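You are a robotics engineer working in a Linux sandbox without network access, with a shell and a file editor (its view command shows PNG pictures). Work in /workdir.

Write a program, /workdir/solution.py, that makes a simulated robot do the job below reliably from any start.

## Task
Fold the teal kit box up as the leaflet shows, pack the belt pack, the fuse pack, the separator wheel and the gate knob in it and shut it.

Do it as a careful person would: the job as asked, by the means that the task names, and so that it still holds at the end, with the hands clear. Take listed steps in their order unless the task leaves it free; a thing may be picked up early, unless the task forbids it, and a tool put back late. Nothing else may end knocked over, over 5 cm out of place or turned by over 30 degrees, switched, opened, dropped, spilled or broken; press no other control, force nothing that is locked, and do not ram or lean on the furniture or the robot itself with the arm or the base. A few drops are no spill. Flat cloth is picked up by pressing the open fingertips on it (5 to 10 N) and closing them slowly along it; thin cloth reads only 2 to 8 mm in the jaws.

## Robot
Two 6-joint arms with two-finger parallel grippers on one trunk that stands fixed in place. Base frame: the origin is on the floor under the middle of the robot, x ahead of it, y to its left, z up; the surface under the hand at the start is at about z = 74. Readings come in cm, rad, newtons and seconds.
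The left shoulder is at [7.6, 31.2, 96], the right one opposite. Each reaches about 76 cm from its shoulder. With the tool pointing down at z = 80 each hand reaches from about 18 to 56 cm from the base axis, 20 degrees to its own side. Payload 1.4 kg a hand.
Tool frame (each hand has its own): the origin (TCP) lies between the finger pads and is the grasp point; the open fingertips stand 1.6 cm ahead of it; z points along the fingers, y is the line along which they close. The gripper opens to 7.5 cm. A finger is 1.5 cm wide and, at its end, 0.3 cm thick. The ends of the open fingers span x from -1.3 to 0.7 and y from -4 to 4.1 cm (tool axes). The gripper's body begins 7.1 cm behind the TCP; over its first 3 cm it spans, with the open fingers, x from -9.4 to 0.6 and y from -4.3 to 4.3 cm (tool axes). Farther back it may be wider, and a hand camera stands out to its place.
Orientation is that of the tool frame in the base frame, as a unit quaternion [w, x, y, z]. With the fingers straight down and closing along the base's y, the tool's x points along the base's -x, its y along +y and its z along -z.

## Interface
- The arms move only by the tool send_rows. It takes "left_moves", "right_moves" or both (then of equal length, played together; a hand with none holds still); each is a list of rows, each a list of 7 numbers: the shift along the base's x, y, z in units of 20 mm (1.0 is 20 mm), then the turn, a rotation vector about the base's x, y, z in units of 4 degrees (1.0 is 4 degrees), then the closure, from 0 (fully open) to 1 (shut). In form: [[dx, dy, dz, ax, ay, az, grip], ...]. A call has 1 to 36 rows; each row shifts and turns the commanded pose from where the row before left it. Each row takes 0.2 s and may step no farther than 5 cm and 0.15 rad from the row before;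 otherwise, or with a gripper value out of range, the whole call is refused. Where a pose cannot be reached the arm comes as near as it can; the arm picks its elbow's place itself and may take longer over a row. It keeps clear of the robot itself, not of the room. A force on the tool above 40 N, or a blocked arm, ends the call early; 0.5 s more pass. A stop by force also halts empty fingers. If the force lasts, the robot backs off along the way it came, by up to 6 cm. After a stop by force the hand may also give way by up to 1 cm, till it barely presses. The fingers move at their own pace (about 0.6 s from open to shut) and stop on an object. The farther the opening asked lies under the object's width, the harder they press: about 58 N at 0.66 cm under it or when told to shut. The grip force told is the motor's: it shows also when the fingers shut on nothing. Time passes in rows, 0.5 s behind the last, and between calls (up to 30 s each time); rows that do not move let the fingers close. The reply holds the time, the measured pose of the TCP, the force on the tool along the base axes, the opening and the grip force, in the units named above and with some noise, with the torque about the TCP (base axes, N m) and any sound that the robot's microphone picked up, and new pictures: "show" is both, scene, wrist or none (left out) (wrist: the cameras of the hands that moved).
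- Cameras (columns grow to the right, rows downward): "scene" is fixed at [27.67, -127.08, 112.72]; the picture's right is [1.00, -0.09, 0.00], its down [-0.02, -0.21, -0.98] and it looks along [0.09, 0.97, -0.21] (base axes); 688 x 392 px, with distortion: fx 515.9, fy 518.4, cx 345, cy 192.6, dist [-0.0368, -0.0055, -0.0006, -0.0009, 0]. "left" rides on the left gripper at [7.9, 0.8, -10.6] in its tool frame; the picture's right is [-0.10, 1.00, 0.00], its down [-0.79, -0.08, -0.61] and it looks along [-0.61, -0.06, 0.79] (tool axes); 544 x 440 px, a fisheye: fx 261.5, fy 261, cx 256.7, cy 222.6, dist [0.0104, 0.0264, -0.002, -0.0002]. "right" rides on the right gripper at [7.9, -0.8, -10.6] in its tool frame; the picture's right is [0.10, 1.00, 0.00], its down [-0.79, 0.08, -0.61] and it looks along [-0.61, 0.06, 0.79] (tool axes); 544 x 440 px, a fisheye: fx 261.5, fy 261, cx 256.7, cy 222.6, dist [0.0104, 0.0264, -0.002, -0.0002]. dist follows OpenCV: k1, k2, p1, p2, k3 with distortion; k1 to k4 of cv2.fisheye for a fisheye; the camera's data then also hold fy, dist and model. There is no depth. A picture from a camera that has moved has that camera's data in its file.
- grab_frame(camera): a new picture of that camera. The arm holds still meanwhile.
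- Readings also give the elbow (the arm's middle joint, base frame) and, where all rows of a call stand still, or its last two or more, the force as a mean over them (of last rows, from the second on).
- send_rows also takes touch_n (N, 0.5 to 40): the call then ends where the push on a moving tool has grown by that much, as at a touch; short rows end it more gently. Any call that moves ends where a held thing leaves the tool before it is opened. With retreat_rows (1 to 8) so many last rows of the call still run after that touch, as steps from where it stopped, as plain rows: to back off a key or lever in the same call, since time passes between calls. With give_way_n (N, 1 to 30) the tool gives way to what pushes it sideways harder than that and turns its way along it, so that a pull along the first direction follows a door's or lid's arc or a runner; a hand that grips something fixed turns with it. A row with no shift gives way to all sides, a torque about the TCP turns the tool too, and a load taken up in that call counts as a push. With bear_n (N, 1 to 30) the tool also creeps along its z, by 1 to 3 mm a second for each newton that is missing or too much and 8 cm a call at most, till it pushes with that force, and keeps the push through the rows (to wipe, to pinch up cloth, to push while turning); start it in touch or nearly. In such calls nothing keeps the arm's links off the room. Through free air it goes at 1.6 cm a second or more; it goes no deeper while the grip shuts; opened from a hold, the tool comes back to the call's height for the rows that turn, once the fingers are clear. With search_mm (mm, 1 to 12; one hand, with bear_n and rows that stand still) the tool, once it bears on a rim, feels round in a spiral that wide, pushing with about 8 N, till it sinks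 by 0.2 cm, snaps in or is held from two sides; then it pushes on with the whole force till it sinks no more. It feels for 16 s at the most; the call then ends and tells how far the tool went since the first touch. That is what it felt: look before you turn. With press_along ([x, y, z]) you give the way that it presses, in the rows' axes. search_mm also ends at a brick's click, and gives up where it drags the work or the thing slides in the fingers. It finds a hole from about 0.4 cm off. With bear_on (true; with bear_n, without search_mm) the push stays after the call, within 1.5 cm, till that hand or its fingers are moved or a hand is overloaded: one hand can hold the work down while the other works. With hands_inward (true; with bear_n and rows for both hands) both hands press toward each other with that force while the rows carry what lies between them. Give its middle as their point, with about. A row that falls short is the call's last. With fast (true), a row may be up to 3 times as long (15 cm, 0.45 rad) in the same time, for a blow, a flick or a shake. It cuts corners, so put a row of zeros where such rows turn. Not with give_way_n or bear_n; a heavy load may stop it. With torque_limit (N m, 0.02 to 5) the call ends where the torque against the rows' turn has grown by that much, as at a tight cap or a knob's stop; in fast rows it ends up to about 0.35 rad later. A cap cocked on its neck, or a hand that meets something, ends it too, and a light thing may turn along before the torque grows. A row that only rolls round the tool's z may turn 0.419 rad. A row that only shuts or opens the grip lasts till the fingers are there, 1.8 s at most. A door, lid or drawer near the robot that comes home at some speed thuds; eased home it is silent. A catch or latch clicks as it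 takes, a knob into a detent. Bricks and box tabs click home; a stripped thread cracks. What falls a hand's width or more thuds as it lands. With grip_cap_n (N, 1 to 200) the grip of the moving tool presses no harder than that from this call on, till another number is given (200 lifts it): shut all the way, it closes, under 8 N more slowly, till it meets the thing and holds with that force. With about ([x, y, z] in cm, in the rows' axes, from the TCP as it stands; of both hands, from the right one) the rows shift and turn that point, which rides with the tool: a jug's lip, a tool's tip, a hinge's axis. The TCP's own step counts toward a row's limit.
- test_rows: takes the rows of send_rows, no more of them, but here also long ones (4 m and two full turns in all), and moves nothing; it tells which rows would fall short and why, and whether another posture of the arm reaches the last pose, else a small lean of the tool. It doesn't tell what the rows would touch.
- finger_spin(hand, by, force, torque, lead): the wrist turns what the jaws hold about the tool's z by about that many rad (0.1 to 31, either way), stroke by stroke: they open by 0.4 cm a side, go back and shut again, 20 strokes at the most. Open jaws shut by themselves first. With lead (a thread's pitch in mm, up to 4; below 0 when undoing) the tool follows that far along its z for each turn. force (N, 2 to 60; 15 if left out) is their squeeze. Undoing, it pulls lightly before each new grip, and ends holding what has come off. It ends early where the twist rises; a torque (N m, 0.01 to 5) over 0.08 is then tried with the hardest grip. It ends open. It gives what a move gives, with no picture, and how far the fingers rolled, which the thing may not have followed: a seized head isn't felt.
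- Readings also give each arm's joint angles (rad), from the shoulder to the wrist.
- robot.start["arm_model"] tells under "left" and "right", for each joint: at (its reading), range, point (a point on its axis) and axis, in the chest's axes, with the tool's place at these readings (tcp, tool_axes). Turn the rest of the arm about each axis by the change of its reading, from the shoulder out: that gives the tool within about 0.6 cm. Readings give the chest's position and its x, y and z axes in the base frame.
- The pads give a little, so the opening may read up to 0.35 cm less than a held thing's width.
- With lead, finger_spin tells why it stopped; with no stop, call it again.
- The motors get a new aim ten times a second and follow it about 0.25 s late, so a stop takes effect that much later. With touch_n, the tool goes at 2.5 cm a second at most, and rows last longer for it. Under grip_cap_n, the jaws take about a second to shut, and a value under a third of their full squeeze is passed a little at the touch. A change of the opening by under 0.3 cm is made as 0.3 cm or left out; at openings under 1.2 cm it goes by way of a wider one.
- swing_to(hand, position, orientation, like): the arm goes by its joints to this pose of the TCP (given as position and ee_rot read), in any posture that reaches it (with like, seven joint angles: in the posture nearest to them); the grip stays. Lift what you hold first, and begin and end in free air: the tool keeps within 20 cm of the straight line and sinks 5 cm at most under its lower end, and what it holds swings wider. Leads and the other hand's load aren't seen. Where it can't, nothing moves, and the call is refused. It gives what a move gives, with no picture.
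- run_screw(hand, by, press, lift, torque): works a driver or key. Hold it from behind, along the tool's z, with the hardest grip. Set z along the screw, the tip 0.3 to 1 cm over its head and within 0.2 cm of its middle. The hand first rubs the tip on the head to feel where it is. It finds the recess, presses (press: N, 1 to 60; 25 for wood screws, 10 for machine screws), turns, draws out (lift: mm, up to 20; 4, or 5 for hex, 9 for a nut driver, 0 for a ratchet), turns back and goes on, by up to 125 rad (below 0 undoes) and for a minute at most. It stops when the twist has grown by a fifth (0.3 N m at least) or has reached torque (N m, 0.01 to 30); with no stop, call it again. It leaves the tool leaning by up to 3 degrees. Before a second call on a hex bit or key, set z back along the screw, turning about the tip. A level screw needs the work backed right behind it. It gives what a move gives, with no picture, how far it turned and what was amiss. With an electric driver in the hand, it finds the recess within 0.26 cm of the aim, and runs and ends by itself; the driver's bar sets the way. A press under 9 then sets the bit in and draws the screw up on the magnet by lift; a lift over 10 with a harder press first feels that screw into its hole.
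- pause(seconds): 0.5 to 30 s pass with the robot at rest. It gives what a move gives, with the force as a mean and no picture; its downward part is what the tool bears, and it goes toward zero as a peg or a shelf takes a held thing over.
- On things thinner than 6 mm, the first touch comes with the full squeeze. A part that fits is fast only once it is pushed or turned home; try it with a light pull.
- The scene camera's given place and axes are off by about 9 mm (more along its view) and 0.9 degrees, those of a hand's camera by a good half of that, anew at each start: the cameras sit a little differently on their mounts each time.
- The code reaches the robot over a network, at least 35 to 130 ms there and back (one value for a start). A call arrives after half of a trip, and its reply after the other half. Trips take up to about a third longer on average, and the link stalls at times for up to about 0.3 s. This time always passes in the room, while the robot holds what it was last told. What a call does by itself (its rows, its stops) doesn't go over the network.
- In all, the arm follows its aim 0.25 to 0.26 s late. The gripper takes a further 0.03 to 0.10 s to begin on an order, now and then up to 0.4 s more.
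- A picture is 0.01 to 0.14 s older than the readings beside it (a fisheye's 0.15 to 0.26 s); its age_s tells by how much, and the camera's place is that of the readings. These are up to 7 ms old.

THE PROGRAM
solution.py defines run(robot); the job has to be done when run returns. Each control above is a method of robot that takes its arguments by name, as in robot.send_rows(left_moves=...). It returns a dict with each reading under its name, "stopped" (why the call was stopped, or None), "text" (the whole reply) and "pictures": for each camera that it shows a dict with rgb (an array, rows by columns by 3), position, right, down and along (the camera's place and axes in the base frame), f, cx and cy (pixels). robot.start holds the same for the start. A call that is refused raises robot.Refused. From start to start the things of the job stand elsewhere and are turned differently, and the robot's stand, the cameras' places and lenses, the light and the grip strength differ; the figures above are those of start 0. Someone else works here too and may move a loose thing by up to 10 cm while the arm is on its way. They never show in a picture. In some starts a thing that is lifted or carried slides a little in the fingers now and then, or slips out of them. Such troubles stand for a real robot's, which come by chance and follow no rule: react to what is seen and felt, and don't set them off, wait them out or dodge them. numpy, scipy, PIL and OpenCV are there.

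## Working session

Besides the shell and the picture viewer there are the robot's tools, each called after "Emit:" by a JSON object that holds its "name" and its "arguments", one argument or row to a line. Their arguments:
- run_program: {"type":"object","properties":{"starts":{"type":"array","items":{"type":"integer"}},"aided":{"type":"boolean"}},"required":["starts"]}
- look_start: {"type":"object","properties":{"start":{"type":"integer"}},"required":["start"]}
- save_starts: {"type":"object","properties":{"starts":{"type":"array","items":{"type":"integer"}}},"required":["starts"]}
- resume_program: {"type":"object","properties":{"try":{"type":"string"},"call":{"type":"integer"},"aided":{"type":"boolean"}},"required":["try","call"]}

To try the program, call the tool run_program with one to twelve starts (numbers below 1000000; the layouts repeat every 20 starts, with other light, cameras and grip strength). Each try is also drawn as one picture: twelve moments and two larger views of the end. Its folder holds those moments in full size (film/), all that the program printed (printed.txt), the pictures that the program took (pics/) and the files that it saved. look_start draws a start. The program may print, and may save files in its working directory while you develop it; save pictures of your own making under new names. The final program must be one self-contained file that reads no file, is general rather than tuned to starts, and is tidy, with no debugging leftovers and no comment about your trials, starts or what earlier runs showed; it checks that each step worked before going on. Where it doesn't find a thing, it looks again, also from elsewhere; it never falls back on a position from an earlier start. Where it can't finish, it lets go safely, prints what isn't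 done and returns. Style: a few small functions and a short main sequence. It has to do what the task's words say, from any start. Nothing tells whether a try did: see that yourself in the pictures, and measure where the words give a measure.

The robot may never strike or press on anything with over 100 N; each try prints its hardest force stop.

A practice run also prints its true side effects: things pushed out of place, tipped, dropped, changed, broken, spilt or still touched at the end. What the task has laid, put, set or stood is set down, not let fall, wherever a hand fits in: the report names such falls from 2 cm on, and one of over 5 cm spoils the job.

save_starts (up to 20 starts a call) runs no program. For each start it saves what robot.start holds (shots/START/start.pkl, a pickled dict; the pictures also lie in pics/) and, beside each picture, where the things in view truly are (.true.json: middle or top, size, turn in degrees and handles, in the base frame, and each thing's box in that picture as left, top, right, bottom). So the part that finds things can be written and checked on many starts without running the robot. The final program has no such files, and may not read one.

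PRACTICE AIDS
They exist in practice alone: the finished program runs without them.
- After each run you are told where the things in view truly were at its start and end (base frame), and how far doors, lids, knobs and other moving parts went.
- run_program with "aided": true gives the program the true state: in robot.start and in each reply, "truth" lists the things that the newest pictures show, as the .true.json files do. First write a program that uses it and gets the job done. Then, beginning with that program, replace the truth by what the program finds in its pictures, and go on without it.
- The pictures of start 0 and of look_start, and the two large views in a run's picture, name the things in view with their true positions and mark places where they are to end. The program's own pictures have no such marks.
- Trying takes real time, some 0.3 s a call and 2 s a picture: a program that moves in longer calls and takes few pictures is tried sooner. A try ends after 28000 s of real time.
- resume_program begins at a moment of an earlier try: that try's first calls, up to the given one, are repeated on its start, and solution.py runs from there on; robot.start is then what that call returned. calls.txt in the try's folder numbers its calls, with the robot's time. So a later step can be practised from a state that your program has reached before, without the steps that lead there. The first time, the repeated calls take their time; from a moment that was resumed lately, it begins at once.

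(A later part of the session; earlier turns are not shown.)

Emit:
{"name": "run_program", "arguments": {
  "starts": [120,121,122,123,124,125,126,127,128,129]
}}

```text
start 120: the program ran to its end; ended at 1345 s after 655 calls; force stops 0; side effects: none; picture: runs/082_start120/film.png
truly, at the start (base frame, cm): teal kit box middle [32.0, 1.9, 74.1], turned 17.0 degrees; belt pack middle [56.0, 30.4, 74.9], turned 25.0 degrees; teal kit box inside top [32.0, 2.1, 74.3], turned 17.0 degrees; fuse pack middle [35.5, 45.5, 74.8], turned 66.0 degrees; separator wheel middle [57.4, -37.0, 74.9], turned -140.0 degrees; gate knob middle [35.5, -34.7, 75.0], turned -30.0 degrees; teal kit box wall top middle [36.0, -11.5, 74.1], turned to -0.0 degrees (shut 90.0, open 0.0); teal kit box front wall middle [35.1, -8.6, 74.1], turned to -0.0 degrees (shut 90.0, open 0.0); teal kit box inner wall middle [36.9, -14.4, 74.1], turned to -0.0 degrees (shut 90.0, open 0.0); teal kit box left front ear middle [23.2, -11.9, 74.1], turned to -0.0 degrees (shut 90.0, open 0.0); teal kit box back wall middle [28.9, 12.4, 74.1], turned to -0.0 degrees (shut 90.0, open 0.0); teal kit box left side middle [20.1, -1.6, 74.1], turned to 0.0 degrees (shut 90.0, open 0.0); teal kit box lid middle [26.0, 22.4, 74.1], turned to 0.0 degrees (shut 90.0, open 0.0); teal kit box right back ear middle [40.9, 15.7, 74.1], turned to 0.0 degrees (shut 90.0, open 0.0); teal kit box right front ear middle [47.0, -4.9, 74.1], turned to -0.0 degrees (shut 90.0, open 0.0); teal kit box right lid wing middle [36.7, 25.9, 74.1], turned to 0.0 degrees (shut 90.0, open 0.0)
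truly, at the end (base frame, cm): teal kit box middle [38.3, -3.5, 74.1], turned 2.0 degrees; belt pack middle [41.6, -0.9, 75.2], turned 2.0 degrees; teal kit box inside top [38.3, -3.3, 74.3], turned 2.0 degrees; fuse pack middle [33.6, -0.7, 75.1], turned 2.0 degrees; separator wheel middle [41.6, -7.5, 75.2], turned -67.0 degrees; gate knob middle [34.7, -7.6, 75.3], turned 54.0 degrees; teal kit box wall top middle [38.5, -11.3, 79.7], turned to 86.3 degrees (shut 90.0, open 0.0); teal kit box front wall middle [38.6, -11.6, 76.9], turned to 89.5 degrees (shut 90.0, open 0.0); teal kit box inner wall middle [38.5, -10.9, 77.0], turned to 93.0 degrees (shut 90.0, open 0.0); teal kit box lid flap middle [38.5, -10.5, 77.3], turned to 87.3 degrees (shut 90.0, open 0.0); teal kit box back wall middle [38.1, 4.8, 76.9], turned to 87.7 degrees (shut 90.0, open 0.0); teal kit box lid middle [38.3, -2.8, 79.6], turned to 92.5 degrees (shut 90.0, open 0.0); teal kit box left back ear middle [31.3, 4.2, 76.9], turned to 89.6 degrees (shut 90.0, open 0.0); teal kit box left side middle [28.6, -3.8, 76.9], turned to 89.3 degrees (shut 90.0, open 0.0); teal kit box left lid wing middle [29.2, -3.4, 77.5], turned to 92.5 degrees (shut 90.0, open 0.0); teal kit box right back ear middle [44.7, 4.6, 76.8], turned to 89.5 degrees (shut 90.0, open 0.0)
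truly, parts that move: teal kit box wall top turns from 90 (shut) to 0 (open) degrees: -0 at the start, -0.3 to 97.4 on the way, 86.3 at the end; teal kit box front wall turns from 90 (shut) to 0 (open) degrees: -0 at the start, -0.1 to 90.5 on the way, 89.5 at the end; teal kit box inner wall turns from 90 (shut) to 0 (open) degrees: -0 at the start, -0 to 109.5 on the way, 93 at the end; teal kit box left front ear turns from 90 (shut) to 0 (open) degrees: -0 at the start, -27.2 to 172 on the way, 89.6 at the end; teal kit box back wall turns from 90 (shut) to 0 (open) degrees: -0 at the start, -0.1 to 90.5 on the way, 87.7 at the end; teal kit box left side turns from 90 (shut) to 0 (open) degrees: 0 at the start, 0 to 146.1 on the way, 89.3 at the end; teal kit box lid turns from 90 (shut) to 0 (open) degrees: 0 at the start, -0.1 to 92.5 on the way, 92.5 at the end; teal kit box right back ear turns from 90 (shut) to 0 (open) degrees: 0 at the start, -70.4 to 172 on the way, 89.5 at the end
The box is folded, packed and shut.

start 121: the program ran to its end; ended at 1257 s after 651 calls; force stops 0; side effects: none; picture: runs/082_start121/film.png
truly, at the start (base frame, cm): teal kit box middle [36.7, 0.5, 74.1], turned 12.0 degrees; belt pack middle [51.7, 30.5, 74.9], turned 69.0 degrees; teal kit box inside top [36.7, 0.7, 74.3], turned 12.0 degrees; fuse pack middle [39.8, 43.1, 74.8], turned 15.0 degrees; separator wheel middle [57.7, -29.0, 74.9], turned 6.0 degrees; gate knob middle [45.0, -29.5, 75.0], turned -50.0 degrees; teal kit box left front ear middle [26.8, -12.6, 74.1], turned to -0.0 degrees (shut 90.0, open 0.0); teal kit box left side middle [24.6, -2.0, 74.1], turned to 0.0 degrees (shut 90.0, open 0.0); teal kit box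 front wall middle [38.9, -10.2, 74.1], turned to -0.0 degrees (shut 90.0, open 0.0); teal kit box wall top middle [39.6, -13.2, 74.1], turned to -0.0 degrees (shut 90.0, open 0.0); teal kit box lid flap middle [30.4, 31.1, 74.1], turned to 0.0 degrees (shut 90.0, open 0.0); teal kit box inner wall middle [40.2, -16.2, 74.1], turned to -0.0 degrees (shut 90.0, open 0.0); teal kit box left back ear middle [22.4, 8.5, 74.1], turned to 0.0 degrees (shut 90.0, open 0.0); teal kit box back wall middle [34.5, 11.2, 74.1], turned to -0.0 degrees (shut 90.0, open 0.0); teal kit box right front ear middle [51.1, -7.5, 74.1], turned to -0.0 degrees (shut 90.0, open 0.0); teal kit box right side middle [48.9, 3.0, 74.1], turned to 0.0 degrees (shut 90.0, open 0.0)
truly, at the end (base frame, cm): teal kit box middle [38.6, -2.4, 74.1], turned 2.0 degrees; belt pack middle [42.3, 0.4, 75.2], turned 2.0 degrees; teal kit box inside top [38.6, -2.3, 74.3], turned 2.0 degrees; fuse pack middle [34.0, 0.6, 75.1], turned 2.0 degrees; separator wheel middle [41.9, -5.9, 75.2], turned 58.0 degrees; gate knob middle [35.2, -6.1, 75.3], turned 39.0 degrees; teal kit box wall top middle [38.8, -10.3, 79.7], turned to 87.6 degrees (shut 90.0, open 0.0); teal kit box front wall middle [38.8, -10.6, 76.9], turned to 89.5 degrees (shut 90.0, open 0.0); teal kit box inner wall middle [38.8, -9.9, 77.0], turned to 91.7 degrees (shut 90.0, open 0.0); teal kit box lid flap middle [38.8, -9.5, 77.3], turned to 87.3 degrees (shut 90.0, open 0.0); teal kit box back wall middle [38.4, 5.8, 76.9], turned to 87.7 degrees (shut 90.0, open 0.0); teal kit box left back ear middle [31.6, 5.2, 76.9], turned to 89.5 degrees (shut 90.0, open 0.0); teal kit box lid middle [38.6, -1.7, 79.6], turned to 92.4 degrees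 (shut 90.0, open 0.0); teal kit box right back ear middle [45.1, 5.6, 76.9], turned to 89.5 degrees (shut 90.0, open 0.0); teal kit box left side middle [28.9, -2.7, 76.9], turned to 89.3 degrees (shut 90.0, open 0.0); teal kit box left lid wing middle [29.5, -2.3, 77.5], turned to 92.4 degrees (shut 90.0, open 0.0)
truly, parts that move: teal kit box left front ear turns from 90 (shut) to 0 (open) degrees: -0 at the start, -27.9 to 172 on the way, 89.6 at the end; teal kit box left side turns from 90 (shut) to 0 (open) degrees: 0 at the start, 0 to 146.8 on the way, 89.3 at the end; teal kit box front wall turns from 90 (shut) to 0 (open) degrees: -0 at the start, -0.1 to 90.5 on the way, 89.5 at the end; teal kit box wall top turns from 90 (shut) to 0 (open) degrees: -0 at the start, -0.3 to 97.2 on the way, 87.6 at the end; teal kit box lid flap turns from 90 (shut) to 0 (open) degrees: 0 at the start, -53.2 to 103.9 on the way, 87.3 at the end; teal kit box inner wall turns from 90 (shut) to 0 (open) degrees: -0 at the start, -0 to 109.1 on the way, 91.7 at the end; teal kit box left back ear turns from 90 (shut) to 0 (open) degrees: 0 at the start, -27.9 to 170.7 on the way, 89.5 at the end; teal kit box back wall turns from 90 (shut) to 0 (open) degrees: -0 at the start, -0.1 to 90.5 on the way, 87.7 at the end
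Again: the gate knob is not where it was.
The box is folded, packed and shut.

start 122: the program ran to its end; ended at 1286 s after 646 calls; force stops 0; side effects: none; picture: runs/082_start122/film.png
truly, at the start (base frame, cm): teal kit box middle [35.8, -1.5, 74.1], turned -3.0 degrees; belt pack middle [41.7, 39.2, 74.9], turned 58.0 degrees; teal kit box inside top [35.8, -1.3, 74.3], turned -3.0 degrees; fuse pack middle [33.6, 51.9, 74.8], turned 39.0 degrees; separator wheel middle [38.2, -34.1, 74.9], turned 90.0 degrees; gate knob middle [55.0, -11.4, 75.0], turned -49.0 degrees; teal kit box lid middle [37.1, 19.8, 74.1], turned to 0.0 degrees (shut 90.0, open 0.0); teal kit box left lid wing middle [25.8, 20.8, 74.1], turned to 0.0 degrees (shut 90.0, open 0.0); teal kit box lid flap middle [37.7, 29.7, 74.1], turned to 0.0 degrees (shut 90.0, open 0.0); teal kit box back wall middle [36.5, 9.4, 74.1], turned to -0.0 degrees (shut 90.0, open 0.0); teal kit box left side middle [23.4, -0.8, 74.1], turned to 0.0 degrees (shut 90.0, open 0.0); teal kit box left back ear middle [24.1, 10.0, 74.1], turned to 0.0 degrees (shut 90.0, open 0.0); teal kit box left front ear middle [22.8, -11.5, 74.1], turned to -0.0 degrees (shut 90.0, open 0.0); teal kit box right lid wing middle [48.4, 19.4, 74.1], turned to 0.0 degrees (shut 90.0, open 0.0); teal kit box front wall middle [35.2, -12.4, 74.1], turned to -0.0 degrees (shut 90.0, open 0.0); teal kit box wall top middle [35.0, -15.5, 74.1], turned to -0.0 degrees (shut 90.0, open 0.0)
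truly, at the end (base frame, cm): teal kit box middle [39.3, -3.7, 74.1], turned 2.0 degrees; belt pack middle [42.4, -0.9, 75.2], turned 2.0 degrees; teal kit box inside top [39.3, -3.5, 74.3], turned 2.0 degrees; fuse pack middle [34.3, -0.8, 75.1], turned 1.0 degrees; separator wheel middle [42.7, -7.6, 75.2], turned 176.0 degrees; gate knob middle [35.8, -7.7, 75.3], turned 6.0 degrees; teal kit box wall top middle [39.5, -11.5, 79.7], turned to 84.9 degrees (shut 90.0, open 0.0); teal kit box front wall middle [39.5, -11.8, 76.9], turned to 89.5 degrees (shut 90.0, open 0.0); teal kit box inner wall middle [39.5, -11.1, 77.0], turned to 94.3 degrees (shut 90.0, open 0.0); teal kit box lid flap middle [39.5, -10.7, 77.1], turned to 86.8 degrees (shut 90.0, open 0.0); teal kit box back wall middle [39.0, 4.6, 76.9], turned to 87.8 degrees (shut 90.0, open 0.0); teal kit box lid middle [39.2, -3.0, 79.5], turned to 93.0 degrees (shut 90.0, open 0.0); teal kit box left back ear middle [32.3, 4.0, 76.9], turned to 89.6 degrees (shut 90.0, open 0.0); teal kit box left side middle [29.6, -3.9, 76.9], turned to 89.4 degrees (shut 90.0, open 0.0); teal kit box left lid wing middle [30.2, -3.5, 77.4], turned to 93.9 degrees (shut 90.0, open 0.0); teal kit box right back ear middle [45.8, 4.4, 76.9], turned to 89.6 degrees (shut 90.0, open 0.0)
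truly, parts that move: teal kit box lid turns from 90 (shut) to 0 (open) degrees: 0 at the start, -0.4 to 93 on the way, 93 at the end; teal kit box left lid wing turns from 90 (shut) to 0 (open) degrees: 0 at the start, 0 to 159.1 on the way, 93.9 at the end; teal kit box lid flap turns from 90 (shut) to 0 (open) degrees: 0 at the start, -53.6 to 103.7 on the way, 86.8 at the end; teal kit box back wall turns from 90 (shut) to 0 (open) degrees: -0 at the start, -0.1 to 90.5 on the way, 87.8 at the end; teal kit box left side turns from 90 (shut) to 0 (open) degrees: 0 at the start, 0 to 145.2 on the way, 89.4 at the end; teal kit box left back ear turns from 90 (shut) to 0 (open) degrees: 0 at the start, -24.5 to 172 on the way, 89.6 at the end; teal kit box left front ear turns from 90 (shut) to 0 (open) degrees: -0 at the start, -24.5 to 169.9 on the way, 89.6 at the end; teal kit box right lid wing turns from 90 (shut) to 0 (open) degrees: 0 at the start, 0 to 159.8 on the way, 94.2 at the end
The box is folded, packed and shut.

start 123: the program ran to its end; ended at 1314 s after 662 calls; force stops 1, the hardest at 40 N; side effects: none; picture: runs/082_start123/film.png
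truly, at the start (base frame, cm): teal kit box middle [35.6, -0.3, 74.1], turned 27.0 degrees; belt pack middle [46.9, 33.4, 74.9], turned -13.0 degrees; teal kit box inside top [35.6, -0.2, 74.3], turned 27.0 degrees; fuse pack middle [35.1, 34.2, 74.8], turned 138.0 degrees; separator wheel middle [45.6, -25.7, 74.9], turned 168.0 degrees; gate knob middle [46.0, -36.8, 75.0], turned -47.0 degrees; teal kit box left front ear middle [29.5, -15.5, 74.1], turned to -0.0 degrees (shut 90.0, open 0.0); teal kit box back wall middle [30.7, 9.4, 74.1], turned to -0.0 degrees (shut 90.0, open 0.0); teal kit box left side middle [24.6, -5.9, 74.1], turned to 0.0 degrees (shut 90.0, open 0.0); teal kit box front wall middle [40.6, -10.1, 74.1], turned to -0.0 degrees (shut 90.0, open 0.0); teal kit box wall top middle [42.0, -12.8, 74.1], turned to -0.0 degrees (shut 90.0, open 0.0); teal kit box lid middle [26.0, 18.7, 74.1], turned to -0.0 degrees (shut 90.0, open 0.0); teal kit box inner wall middle [43.4, -15.5, 74.1], turned to -0.0 degrees (shut 90.0, open 0.0); teal kit box right back ear middle [41.8, 14.9, 74.1], turned to 0.0 degrees (shut 90.0, open 0.0); teal kit box right lid wing middle [35.9, 24.1, 74.1], turned to 0.0 degrees (shut 90.0, open 0.0); teal kit box left back ear middle [19.7, 3.7, 74.1], turned to 0.0 degrees (shut 90.0, open 0.0)
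truly, at the end (base frame, cm): teal kit box middle [39.9, -3.8, 74.1], turned 2.0 degrees; belt pack middle [43.3, -1.3, 75.2], turned 2.0 degrees; teal kit box inside top [39.9, -3.7, 74.3], turned 2.0 degrees; fuse pack middle [35.2, -1.1, 75.1], turned -178.0 degrees; separator wheel middle [43.0, -7.4, 75.2], turned -123.0 degrees; gate knob middle [36.0, -7.8, 75.3], turned 37.0 degrees; teal kit box wall top middle [40.2, -11.7, 79.7], turned to 86.9 degrees (shut 90.0, open 0.0); teal kit box front wall middle [40.2, -12.0, 76.9], turned to 89.5 degrees (shut 90.0, open 0.0); teal kit box inner wall middle [40.1, -11.3, 77.0], turned to 92.4 degrees (shut 90.0, open 0.0); teal kit box lid flap middle [40.1, -10.9, 77.2], turned to 86.9 degrees (shut 90.0, open 0.0); teal kit box back wall middle [39.7, 4.4, 76.9], turned to 87.8 degrees (shut 90.0, open 0.0); teal kit box left back ear middle [33.0, 3.8, 76.9], turned to 89.6 degrees (shut 90.0, open 0.0); teal kit box lid middle [39.9, -3.1, 79.6], turned to 92.9 degrees (shut 90.0, open 0.0); teal kit box right back ear middle [46.4, 4.2, 76.9], turned to 89.5 degrees (shut 90.0, open 0.0); teal kit box left side middle [30.3, -4.1, 76.9], turned to 89.4 degrees (shut 90.0, open 0.0); teal kit box left lid wing middle [30.8, -3.7, 77.4], turned to 92.7 degrees (shut 90.0, open 0.0)
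truly, parts that move: teal kit box left front ear turns from 90 (shut) to 0 (open) degrees: -0 at the start, -27.9 to 172 on the way, 89.6 at the end; teal kit box back wall turns from 90 (shut) to 0 (open) degrees: -0 at the start, -0.1 to 90.5 on the way, 87.8 at the end; teal kit box left side turns from 90 (shut) to 0 (open) degrees: 0 at the start, 0 to 146.7 on the way, 89.4 at the end; teal kit box front wall turns from 90 (shut) to 0 (open) degrees: -0 at the start, -0.1 to 90.5 on the way, 89.5 at the end; teal kit box wall top turns from 90 (shut) to 0 (open) degrees: -0 at the start, -0.3 to 97.2 on the way, 86.9 at the end; teal kit box lid turns from 90 (shut) to 0 (open) degrees: -0 at the start, -0.1 to 92.9 on the way, 92.9 at the end; teal kit box inner wall turns from 90 (shut) to 0 (open) degrees: -0 at the start, -0 to 110.8 on the way, 92.4 at the end; teal kit box right back ear turns from 90 (shut) to 0 (open) degrees: 0 at the start, -53.5 to 172 on the way, 89.5 at the end
Again: a move was stopped.
The box is folded, packed and shut.

start 124: the program ran to its end; ended at 1325 s after 655 calls; force stops 0; side effects: none; picture: runs/082_start124/film.png
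truly, at the start (base frame, cm): teal kit box middle [33.3, -13.9, 74.1], turned -14.0 degrees; belt pack middle [60.4, 22.3, 74.9], turned 111.0 degrees; teal kit box inside top [33.3, -13.8, 74.3], turned -14.0 degrees; fuse pack middle [32.4, 26.4, 74.8], turned -98.0 degrees; separator wheel middle [61.7, -35.3, 74.9], turned 74.0 degrees; gate knob middle [22.6, -47.1, 75.0], turned 166.0 degrees; teal kit box left lid wing middle [27.7, 9.9, 74.1], turned to 0.0 degrees (shut 90.0, open 0.0); teal kit box lid middle [38.6, 6.7, 74.1], turned to 0.0 degrees (shut 90.0, open 0.0); teal kit box back wall middle [36.0, -3.3, 74.1], turned to -0.0 degrees (shut 90.0, open 0.0); teal kit box left back ear middle [24.0, -0.4, 74.1], turned to 0.0 degrees (shut 90.0, open 0.0); teal kit box lid flap middle [41.1, 16.4, 74.1], turned to 0.0 degrees (shut 90.0, open 0.0); teal kit box front wall middle [30.5, -24.5, 74.1], turned to -0.0 degrees (shut 90.0, open 0.0); teal kit box wall top middle [29.8, -27.5, 74.1], turned to -0.0 degrees (shut 90.0, open 0.0); teal kit box inner wall middle [29.0, -30.4, 74.1], turned to -0.0 degrees (shut 90.0, open 0.0); teal kit box right front ear middle [42.6, -27.4, 74.1], turned to -0.0 degrees (shut 90.0, open 0.0); teal kit box right lid wing middle [49.7, 4.2, 74.1], turned to 0.0 degrees (shut 90.0, open 0.0)
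truly, at the end (base frame, cm): teal kit box middle [38.9, -3.6, 74.1], turned 2.0 degrees; belt pack middle [42.1, -0.8, 75.2], turned -178.0 degrees; teal kit box inside top [38.9, -3.4, 74.3], turned 2.0 degrees; fuse pack middle [34.6, -0.6, 75.1], turned 2.0 degrees; separator wheel middle [42.4, -7.2, 75.2], turned 138.0 degrees; gate knob middle [35.6, -7.3, 75.3], turned -86.0 degrees; teal kit box wall top middle [39.2, -11.4, 79.7], turned to 87.7 degrees (shut 90.0, open 0.0); teal kit box front wall middle [39.2, -11.8, 76.9], turned to 89.5 degrees (shut 90.0, open 0.0); teal kit box inner wall middle [39.2, -11.0, 77.0], turned to 91.6 degrees (shut 90.0, open 0.0); teal kit box lid flap middle [39.2, -10.6, 77.6], turned to 88.3 degrees (shut 90.0, open 0.0); teal kit box back wall middle [38.7, 4.7, 76.9], turned to 87.6 degrees (shut 90.0, open 0.0); teal kit box lid middle [38.9, -2.9, 79.8], turned to 91.3 degrees (shut 90.0, open 0.0); teal kit box left back ear middle [31.9, 4.0, 76.9], turned to 89.5 degrees (shut 90.0, open 0.0); teal kit box left lid wing middle [29.9, -3.6, 77.7], turned to 93.2 degrees (shut 90.0, open 0.0); teal kit box left side middle [29.3, -3.9, 76.9], turned to 89.2 degrees (shut 90.0, open 0.0); teal kit box right back ear middle [45.3, 4.5, 76.8], turned to 89.5 degrees (shut 90.0, open 0.0)
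truly, parts that move: teal kit box left lid wing turns from 90 (shut) to 0 (open) degrees: 0 at the start, 0 to 158.3 on the way, 93.2 at the end; teal kit box lid turns from 90 (shut) to 0 (open) degrees: 0 at the start, -0.1 to 91.3 on the way, 91.3 at the end; teal kit box back wall turns from 90 (shut) to 0 (open) degrees: -0 at the start, -0.1 to 90.5 on the way, 87.6 at the end; teal kit box left back ear turns from 90 (shut) to 0 (open) degrees: 0 at the start, -30 to 170 on the way, 89.5 at the end; teal kit box lid flap turns from 90 (shut) to 0 (open) degrees: 0 at the start, -52.4 to 100.1 on the way, 88.3 at the end; teal kit box front wall turns from 90 (shut) to 0 (open) degrees: -0 at the start, -0.3 to 90.5 on the way, 89.5 at the end; teal kit box wall top turns from 90 (shut) to 0 (open) degrees: -0 at the start, -0.3 to 97.2 on the way, 87.7 at the end; teal kit box inner wall turns from 90 (shut) to 0 (open) degrees: -0 at the start, -0 to 111.6 on the way, 91.6 at the end
The box is folded, packed and shut.

start 125: the program ran to its end; ended at 1142 s after 600 calls; force stops 0; side effects: none; picture: runs/082_start125/film.png
truly, at the start (base frame, cm): teal kit box middle [46.4, -11.5, 74.1], turned 38.0 degrees; belt pack middle [57.7, 38.9, 74.9], turned 67.0 degrees; teal kit box inside top [46.3, -11.4, 74.3], turned 38.0 degrees; fuse pack middle [62.5, 17.1, 74.8], turned 37.0 degrees; separator wheel middle [62.2, -45.1, 74.9], turned 90.0 degrees; gate knob middle [35.7, -42.0, 75.0], turned -61.0 degrees; teal kit box left lid wing middle [24.2, -1.3, 74.1], turned to 0.0 degrees (shut 90.0, open 0.0); teal kit box lid middle [33.4, 5.4, 74.1], turned to -0.0 degrees (shut 90.0, open 0.0); teal kit box lid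 flap middle [27.3, 13.2, 74.1], turned to 0.0 degrees (shut 90.0, open 0.0); teal kit box left back ear middle [30.0, -10.6, 74.1], turned to 0.0 degrees (shut 90.0, open 0.0); teal kit box back wall middle [39.7, -2.9, 74.1], turned to -0.0 degrees (shut 90.0, open 0.0); teal kit box right lid wing middle [42.1, 12.5, 74.1], turned to 0.0 degrees (shut 90.0, open 0.0); teal kit box left side middle [36.6, -19.1, 74.1], turned to 0.0 degrees (shut 90.0, open 0.0); teal kit box right back ear middle [49.7, 4.6, 74.1], turned to 0.0 degrees (shut 90.0, open 0.0); teal kit box left front ear middle [43.2, -27.6, 74.1], turned to -0.0 degrees (shut 90.0, open 0.0); teal kit box front wall middle [53.1, -20.2, 74.1], turned to -0.0 degrees (shut 90.0, open 0.0)
truly, at the end (base frame, cm): teal kit box middle [37.4, -4.2, 74.1], turned 1.0 degrees; belt pack middle [50.8, 37.2, 74.9], turned 66.0 degrees; teal kit box inside top [37.4, -4.0, 74.3], turned 1.0 degrees; fuse pack middle [39.9, 36.6, 74.8], turned 48.0 degrees; separator wheel middle [48.7, -45.3, 74.9], turned 87.0 degrees; gate knob middle [35.7, -42.0, 75.0], turned -61.0 degrees; teal kit box lid flap middle [37.2, 14.2, 93.5], turned to 54.5 degrees (shut 90.0, open 0.0); teal kit box lid middle [37.2, 11.6, 84.7], turned to 18.5 degrees (shut 90.0, open 0.0); teal kit box wall top middle [37.5, -12.1, 79.7], turned to 86.4 degrees (shut 90.0, open 0.0); teal kit box front wall middle [37.5, -12.4, 76.9], turned to 89.5 degrees (shut 90.0, open 0.0); teal kit box inner wall middle [37.5, -11.7, 77.0], turned to 92.8 degrees (shut 90.0, open 0.0); teal kit box left front ear middle [30.9, -12.1, 76.8], turned to 89.6 degrees (shut 90.0, open 0.0); teal kit box left lid wing middle [28.2, 9.8, 86.0],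 turned to 94.1 degrees (shut 90.0, open 0.0); teal kit box right lid wing middle [46.3, 10.0, 86.0], turned to 95.0 degrees (shut 90.0, open 0.0); teal kit box back wall middle [37.3, 6.0, 76.0], turned to 43.2 degrees (shut 90.0, open 0.0); teal kit box left back ear middle [30.7, 3.6, 76.8], turned to 88.0 degrees (shut 90.0, open 0.0)
truly, parts that move: teal kit box left lid wing turns from 90 (shut) to 0 (open) degrees: 0 at the start, 0 to 158.4 on the way, 94.1 at the end; teal kit box lid turns from 90 (shut) to 0 (open) degrees: -0 at the start, -0.2 to 37.8 on the way, 18.5 at the end; teal kit box lid flap turns from 90 (shut) to 0 (open) degrees: 0 at the start, -53.8 to 98.4 on the way, 54.5 at the end; teal kit box left back ear turns from 90 (shut) to 0 (open) degrees: 0 at the start, -67.7 to 172 on the way, 88 at the end; teal kit box back wall turns from 90 (shut) to 0 (open) degrees: -0 at the start, -0.1 to 90.4 on the way, 43.2 at the end; teal kit box right lid wing turns from 90 (shut) to 0 (open) degrees: 0 at the start, 0 to 159.9 on the way, 95 at the end; teal kit box left side turns from 90 (shut) to 0 (open) degrees: 0 at the start, 0 to 157.7 on the way, 91.2 at the end; teal kit box right back ear turns from 90 (shut) to 0 (open) degrees: 0 at the start, -69.5 to 172 on the way, 89.4 at the end
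Giving up: row 9 steps farther than a row can; nothing moved. Not done: fold the box, pack the belt pack, pack the fuse pack, pack the separator wheel, pack the gate knob, shut the lid.

start 126: the program ran to its end; ended at 1291 s after 642 calls; force stops 0; side effects: none; picture: runs/082_start126/film.png
truly, at the start (base frame, cm): teal kit box middle [44.1, -11.1, 74.1], turned -16.0 degrees; belt pack middle [49.7, 37.3, 74.9], turned 18.0 degrees; teal kit box inside top [44.1, -10.9, 74.3], turned -16.0 degrees; fuse pack middle [29.3, 30.2, 74.8], turned 83.0 degrees; separator wheel middle [40.9, -40.5, 74.9], turned 130.0 degrees; gate knob middle [61.0, -35.8, 75.0], turned 84.0 degrees; teal kit box left back ear middle [35.1, 2.7, 74.1], turned to 0.0 degrees (shut 90.0, open 0.0); teal kit box left side middle [32.1, -7.6, 74.1], turned to 0.0 degrees (shut 90.0, open 0.0); teal kit box left lid wing middle [39.2, 12.9, 74.1], turned to 0.0 degrees (shut 90.0, open 0.0); teal kit box left front ear middle [29.2, -18.0, 74.1], turned to -0.0 degrees (shut 90.0, open 0.0); teal kit box front wall middle [41.1, -21.6, 74.1], turned to -0.0 degrees (shut 90.0, open 0.0); teal kit box wall top middle [40.2, -24.5, 74.1], turned to -0.0 degrees (shut 90.0, open 0.0); teal kit box back wall middle [47.1, -0.6, 74.1], turned to -0.0 degrees (shut 90.0, open 0.0); teal kit box inner wall middle [39.4, -27.5, 74.1], turned to -0.0 degrees (shut 90.0, open 0.0); teal kit box lid middle [50.0, 9.4, 74.1], turned to 0.0 degrees (shut 90.0, open 0.0); teal kit box right front ear middle [53.0, -24.8, 74.1], turned to -0.0 degrees (shut 90.0, open 0.0)
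truly, at the end (base frame, cm): teal kit box middle [37.6, -3.2, 74.1], turned 2.0 degrees; belt pack middle [40.7, -0.3, 75.2], turned 3.0 degrees; teal kit box inside top [37.6, -3.0, 74.3], turned 2.0 degrees; fuse pack middle [33.4, -0.3, 75.1], turned -178.0 degrees; separator wheel middle [41.1, -7.2, 75.2], turned -139.0 degrees; gate knob middle [34.3, -7.0, 75.3], turned 167.0 degrees; teal kit box wall top middle [37.9, -11.0, 79.7], turned to 86.8 degrees (shut 90.0, open 0.0); teal kit box front wall middle [37.9, -11.3, 76.9], turned to 89.5 degrees (shut 90.0, open 0.0); teal kit box inner wall middle [37.9, -10.6, 77.0], turned to 92.5 degrees (shut 90.0, open 0.0); teal kit box lid flap middle [37.9, -10.2, 77.1], turned to 86.7 degrees (shut 90.0, open 0.0); teal kit box back wall middle [37.2, 5.1, 76.9], turned to 87.8 degrees (shut 90.0, open 0.0); teal kit box left back ear middle [30.5, 4.4, 76.9], turned to 89.6 degrees (shut 90.0, open 0.0); teal kit box lid middle [37.6, -2.5, 79.5], turned to 93.2 degrees (shut 90.0, open 0.0); teal kit box right back ear middle [44.0, 4.9, 76.9], turned to 89.5 degrees (shut 90.0, open 0.0); teal kit box left side middle [27.9, -3.6, 76.9], turned to 89.4 degrees (shut 90.0, open 0.0); teal kit box left lid wing middle [28.5, -3.1, 77.4], turned to 93.4 degrees (shut 90.0, open 0.0)
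truly, parts that move: teal kit box left back ear turns from 90 (shut) to 0 (open) degrees: 0 at the start, -24.3 to 172 on the way, 89.6 at the end; teal kit box left side turns from 90 (shut) to 0 (open) degrees: 0 at the start, 0 to 145.1 on the way, 89.4 at the end; teal kit box left lid wing turns from 90 (shut) to 0 (open) degrees: 0 at the start, 0 to 158.3 on the way, 93.4 at the end; teal kit box left front ear turns from 90 (shut) to 0 (open) degrees: -0 at the start, -24.4 to 172 on the way, 89.6 at the end; teal kit box front wall turns from 90 (shut) to 0 (open) degrees: -0 at the start, -0.2 to 90.5 on the way, 89.5 at the end; teal kit box wall top turns from 90 (shut) to 0 (open) degrees: -0 at the start, -0.4 to 97 on the way, 86.8 at the end; teal kit box back wall turns from 90 (shut) to 0 (open) degrees: -0 at the start, -0.1 to 90.5 on the way, 87.8 at the end; teal kit box inner wall turns from 90 (shut) to 0 (open) degrees: -0 at the start, -0 to 110.2 on the way, 92.5 at the end
The box is folded, packed and shut.

start 127: the program ran to its end; ended at 1260 s after 645 calls; force stops 0; side effects: none; picture: runs/082_start127/film.png
truly, at the start (base frame, cm): teal kit box middle [33.8, -2.8, 74.1], turned 13.0 degrees; belt pack middle [61.7, 39.8, 74.9], turned -46.0 degrees; teal kit box inside top [33.7, -2.6, 74.3], turned 13.0 degrees; fuse pack middle [41.7, 32.3, 74.8], turned -117.0 degrees; separator wheel middle [29.7, -37.4, 74.9], turned 55.0 degrees; gate knob middle [45.6, -39.8, 75.0], turned 88.0 degrees; teal kit box inner wall middle [37.6, -19.4, 74.1], turned to -0.0 degrees (shut 90.0, open 0.0); teal kit box wall top middle [36.9, -16.4, 74.1], turned to -0.0 degrees (shut 90.0, open 0.0); teal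 kit box right lid wing middle [39.9, 20.9, 74.1], turned to 0.0 degrees (shut 90.0, open 0.0); teal kit box front wall middle [36.2, -13.4, 74.1], turned to -0.0 degrees (shut 90.0, open 0.0); teal kit box lid middle [29.0, 18.0, 74.1], turned to 0.0 degrees (shut 90.0, open 0.0); teal kit box right back ear middle [43.4, 10.5, 74.1], turned to 0.0 degrees (shut 90.0, open 0.0); teal kit box back wall middle [31.3, 7.9, 74.1], turned to -0.0 degrees (shut 90.0, open 0.0); teal kit box left front ear middle [24.1, -16.0, 74.1], turned to -0.0 degrees (shut 90.0, open 0.0); teal kit box lid flap middle [26.7, 27.7, 74.1], turned to 0.0 degrees (shut 90.0, open 0.0); teal kit box right front ear middle [48.3, -10.5, 74.1], turned to -0.0 degrees (shut 90.0, open 0.0)
truly, at the end (base frame, cm): teal kit box middle [38.1, -3.9, 74.1], turned 1.0 degrees; belt pack middle [41.3, -1.2, 75.2], turned 1.0 degrees; teal kit box inside top [38.1, -3.7, 74.3], turned 1.0 degrees; fuse pack middle [33.5, -0.9, 75.1], turned -179.0 degrees; separator wheel middle [41.2, -7.9, 75.2], turned 144.0 degrees; gate knob middle [34.4, -7.5, 75.3], turned 176.0 degrees; teal kit box wall top middle [38.3, -11.7, 79.7], turned to 86.9 degrees (shut 90.0, open 0.0); teal kit box front wall middle [38.3, -12.0, 76.9], turned to 89.5 degrees (shut 90.0, open 0.0); teal kit box inner wall middle [38.3, -11.3, 77.0], turned to 92.3 degrees (shut 90.0, open 0.0); teal kit box lid flap middle [38.3, -10.9, 77.4], turned to 87.6 degrees (shut 90.0, open 0.0); teal kit box back wall middle [38.0, 4.4, 76.9], turned to 87.7 degrees (shut 90.0, open 0.0); teal kit box lid middle [38.1, -3.1, 79.7], turned to 92.1 degrees (shut 90.0, open 0.0); teal kit box left back ear middle [31.2, 3.9, 76.9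], turned to 89.5 degrees (shut 90.0, open 0.0); teal kit box left lid wing middle [29.0, -3.7, 77.5], turned to 93.0 degrees (shut 90.0, open 0.0); teal kit box left side middle [28.4, -4.0, 76.9], turned to 89.3 degrees (shut 90.0, open 0.0); teal kit box right back ear middle [44.6, 4.1, 76.8], turned to 89.5 degrees (shut 90.0, open 0.0)
truly, parts that move: teal kit box inner wall turns from 90 (shut) to 0 (open) degrees: -0 at the start, -0 to 111.3 on the way, 92.3 at the end; teal kit box wall top turns from 90 (shut) to 0 (open) degrees: -0 at the start, -0.3 to 97.6 on the way, 86.9 at the end; teal kit box right lid wing turns from 90 (shut) to 0 (open) degrees: 0 at the start, 0 to 159.7 on the way, 94.4 at the end; teal kit box front wall turns from 90 (shut) to 0 (open) degrees: -0 at the start, -0.4 to 90.5 on the way, 89.5 at the end; teal kit box lid turns from 90 (shut) to 0 (open) degrees: 0 at the start, -0.2 to 92.1 on the way, 92.1 at the end; teal kit box right back ear turns from 90 (shut) to 0 (open) degrees: 0 at the start, -68.2 to 172 on the way, 89.5 at the end; teal kit box back wall turns from 90 (shut) to 0 (open) degrees: -0 at the start, -0.1 to 90.5 on the way, 87.7 at the end; teal kit box left front ear turns from 90 (shut) to 0 (open) degrees: -0 at the start, -27.9 to 172 on the way, 89.6 at the end
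The box is folded, packed and shut.

start 128: the program ran to its end; ended at 1323 s after 679 calls; force stops 0; side effects: none; picture: runs/082_start128/film.png
truly, at the start (base frame, cm): teal kit box middle [38.4, -5.7, 74.1], turned -29.0 degrees; belt pack middle [60.4, 36.0, 74.9], turned -36.0 degrees; teal kit box inside top [38.5, -5.5, 74.3], turned -29.0 degrees; fuse pack middle [26.3, 33.5, 74.8], turned -52.0 degrees; separator wheel middle [54.7, -33.8, 74.9], turned -30.0 degrees; gate knob middle [33.2, -31.9, 75.0], turned 153.0 degrees; teal kit box left back ear middle [32.7, 9.7, 74.1], turned to 0.0 degrees (shut 90.0, open 0.0); teal kit box front wall middle [33.2, -15.3, 74.1], turned to -0.0 degrees (shut 90.0, open 0.0); teal kit box wall top middle [31.7, -18.0, 74.1], turned to -0.0 degrees (shut 90.0, open 0.0); teal kit box inner wall middle [30.2, -20.7, 74.1], turned to -0.0 degrees (shut 90.0, open 0.0); teal kit box left front ear middle [22.4, -9.2, 74.1], turned to -0.0 degrees (shut 90.0, open 0.0); teal kit box left lid wing middle [38.9, 18.8, 74.1], turned to 0.0 degrees (shut 90.0, open 0.0); teal kit box left side middle [27.5, 0.3, 74.1], turned to 0.0 degrees (shut 90.0, open 0.0); teal kit box back wall middle [43.6, 3.9, 74.1], turned to -0.0 degrees (shut 90.0, open 0.0); teal kit box right front ear middle [44.1, -21.1, 74.1], turned to -0.0 degrees (shut 90.0, open 0.0); teal kit box lid middle [48.6, 13.0, 74.1], turned to 0.0 degrees (shut 90.0, open 0.0)
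truly, at the end (base frame, cm): teal kit box middle [37.7, -3.7, 74.1], turned 2.0 degrees; belt pack middle [40.9, -1.1, 75.2], turned 3.0 degrees; teal kit box inside top [37.7, -3.5, 74.3], turned 2.0 degrees; fuse pack middle [33.2, -1.0, 75.1], turned 2.0 degrees; separator wheel middle [41.4, -7.5, 75.2], turned 32.0 degrees; gate knob middle [34.5, -7.5, 75.3], turned -128.0 degrees; teal kit box wall top middle [38.0, -11.5, 79.7], turned to 88.0 degrees (shut 90.0, open 0.0); teal kit box front wall middle [38.0, -11.9, 76.9], turned to 89.5 degrees (shut 90.0, open 0.0); teal kit box inner wall middle [38.0, -11.1, 77.0], turned to 91.3 degrees (shut 90.0, open 0.0); teal kit box lid flap middle [38.0, -10.7, 77.4], turned to 87.8 degrees (shut 90.0, open 0.0); teal kit box back wall middle [37.4, 4.6, 76.9], turned to 87.7 degrees (shut 90.0, open 0.0); teal kit box lid middle [37.7, -3.0, 79.7], turned to 92.0 degrees (shut 90.0, open 0.0); teal kit box left back ear middle [30.7, 3.9, 76.9], turned to 89.5 degrees (shut 90.0, open 0.0); teal kit box left lid wing middle [28.6, -3.7, 77.6], turned to 92.8 degrees (shut 90.0, open 0.0); teal kit box left side middle [28.0, -4.0, 76.9], turned to 89.2 degrees (shut 90.0, open 0.0); teal kit box right back ear middle [44.1, 4.4, 76.8], turned to 89.5 degrees (shut 90.0, open 0.0)
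truly, parts that move: teal kit box left back ear turns from 90 (shut) to 0 (open) degrees: 0 at the start, -21.4 to 172 on the way, 89.5 at the end; teal kit box front wall turns from 90 (shut) to 0 (open) degrees: -0 at the start, -0.1 to 90.5 on the way, 89.5 at the end; teal kit box wall top turns from 90 (shut) to 0 (open) degrees: -0 at the start, -0.3 to 96.7 on the way, 88 at the end; teal kit box inner wall turns from 90 (shut) to 0 (open) degrees: -0 at the start, -0 to 109.2 on the way, 91.3 at the end; teal kit box left front ear turns from 90 (shut) to 0 (open) degrees: -0 at the start, -21.4 to 172 on the way, 89.6 at the end; teal kit box left lid wing turns from 90 (shut) to 0 (open) degrees: 0 at the start, 0 to 157.8 on the way, 92.8 at the end; teal kit box left side turns from 90 (shut) to 0 (open) degrees: 0 at the start, 0 to 144 on the way, 89.2 at the end; teal kit box back wall turns from 90 (shut) to 0 (open) degrees: -0 at the start, -0.1 to 90.5 on the way, 87.7 at the end
Again: the gate knob is not where it was.
The box is folded, packed and shut.

start 129: the program ran to its end; ended at 1248 s after 647 calls; force stops 0; side effects: none; picture: runs/082_start129/film.png
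truly, at the start (base frame, cm): teal kit box middle [38.0, -16.5, 74.1], turned -13.0 degrees; belt pack middle [48.9, 34.6, 74.9], turned 18.0 degrees; teal kit box inside top [38.0, -16.3, 74.3], turned -13.0 degrees; fuse pack middle [53.9, 21.5, 74.8], turned -39.0 degrees; separator wheel middle [52.8, -37.4, 74.9], turned 161.0 degrees; gate knob middle [45.6, -39.3, 75.0], turned 97.0 degrees; teal kit box left lid wing middle [31.8, 7.2, 74.1], turned to 0.0 degrees (shut 90.0, open 0.0); teal kit box front wall middle [35.5, -27.2, 74.1], turned to -0.0 degrees (shut 90.0, open 0.0); teal kit box wall top middle [34.9, -30.2, 74.1], turned to -0.0 degrees (shut 90.0, open 0.0); teal kit box left side middle [25.9, -13.7, 74.1], turned to 0.0 degrees (shut 90.0, open 0.0); teal kit box left front ear middle [23.5, -24.2, 74.1], turned to -0.0 degrees (shut 90.0, open 0.0); teal kit box lid middle [42.7, 4.3, 74.1], turned to 0.0 degrees (shut 90.0, open 0.0); teal kit box left back ear middle [28.3, -3.2, 74.1], turned to 0.0 degrees (shut 90.0, open 0.0); teal kit box inner wall middle [34.2, -33.1, 74.1], turned to -0.0 degrees (shut 90.0, open 0.0); teal kit box lid flap middle [45.0, 14.0, 74.1], turned to 0.0 degrees (shut 90.0, open 0.0); teal kit box back wall middle [40.4, -5.8, 74.1], turned to -0.0 degrees (shut 90.0, open 0.0)
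truly, at the end (base frame, cm): teal kit box middle [36.7, -3.6, 74.1], turned 0.0 degrees; belt pack middle [40.3, -1.1, 75.2], turned 1.0 degrees; teal kit box inside top [36.7, -3.4, 74.3], turned 0.0 degrees; fuse pack middle [32.1, -0.9, 75.1], turned 1.0 degrees; separator wheel middle [39.8, -7.7, 75.2], turned -117.0 degrees; gate knob middle [33.3, -7.4, 75.3], turned 120.0 degrees; teal kit box wall top middle [36.8, -11.4, 79.7], turned to 86.4 degrees (shut 90.0, open 0.0); teal kit box front wall middle [36.8, -11.8, 76.9], turned to 89.5 degrees (shut 90.0, open 0.0); teal kit box inner wall middle [36.8, -11.1, 77.0], turned to 92.8 degrees (shut 90.0, open 0.0); teal kit box lid flap middle [36.8, -10.6, 77.2], turned to 86.9 degrees (shut 90.0, open 0.0); teal kit box back wall middle [36.7, 4.7, 76.9], turned to 87.8 degrees (shut 90.0, open 0.0); teal kit box left back ear middle [29.9, 4.2, 76.9], turned to 89.6 degrees (shut 90.0, open 0.0); teal kit box right back ear middle [43.3, 4.3, 76.8], turned to 89.5 degrees (shut 90.0, open 0.0); teal kit box lid middle [36.7, -2.9, 79.6], turned to 92.9 degrees (shut 90.0, open 0.0); teal kit box left side middle [27.1, -3.7, 76.9], turned to 89.4 degrees (shut 90.0, open 0.0); teal kit box left lid wing middle [27.6, -3.3, 77.4], turned to 92.4 degrees (shut 90.0, open 0.0)
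truly, parts that move: teal kit box left lid wing turns from 90 (shut) to 0 (open) degrees: 0 at the start, 0 to 157.1 on the way, 92.4 at the end; teal kit box front wall turns from 90 (shut) to 0 (open) degrees: -0 at the start, -0.2 to 90.5 on the way, 89.5 at the end; teal kit box wall top turns from 90 (shut) to 0 (open) degrees: -0 at the start, -0.3 to 97.1 on the way, 86.4 at the end; teal kit box left side turns from 90 (shut) to 0 (open) degrees: 0 at the start, 0 to 145.2 on the way, 89.4 at the end; teal kit box left front ear turns from 90 (shut) to 0 (open) degrees: -0 at the start, -24.7 to 171 on the way, 89.6 at the end; teal kit box lid turns from 90 (shut) to 0 (open) degrees: 0 at the start, -0.2 to 92.9 on the way, 92.9 at the end; teal kit box left back ear turns from 90 (shut) to 0 (open) degrees: 0 at the start, -24.7 to 172 on the way, 89.6 at the end; teal kit box inner wall turns from 90 (shut) to 0 (open) degrees: -0 at the start, -0 to 110.1 on the way, 92.8 at the end
Again: the gate knob is not where it was.
The box is folded, packed and shut.
```

```bash
cd /workdir/runs/082_start125; ls; ls pics | tail -5; tail -32 calls.txt | cut -c1-260; echo; grep -n -i "stop" ../082_start123/calls.txt | cut -c1-300 | head
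```

```text
calls.txt
film
film.png
pics
printed.txt
solution.py
634_right.png
647_right.json
647_right.png
651_right.json
651_right.png
568 1061.9 s send_rows
569 1065.3 s send_rows
570 1069.9 s send_rows
571 1072.1 s send_rows
572 1073.1 s pause
573 1073.2 s grab_frame
574 1078.8 s send_rows
575 1082.5 s send_rows
576 1083.6 s pause
577 1083.6 s grab_frame
578 1085.1 s send_rows
579 1086.4 s send_rows
580 1087.2 s send_rows
581 1090.0 s send_rows
582 1097.8 s send_rows
583 1099.8 s send_rows
584 1105.3 s pause
585 1110.3 s send_rows
586 1113.7 s send_rows
587 1118.3 s send_rows
588 1120.5 s send_rows
589 1121.5 s pause
590 1121.6 s grab_frame
591 1126.9 s send_rows
592 1130.7 s send_rows
593 1131.7 s pause
594 1131.8 s grab_frame
595 1133.0 s send_rows
596 1134.6 s send_rows
597 1135.4 s send_rows
598 1137.4 s send_rows
599 1142.0 s send_rows
```

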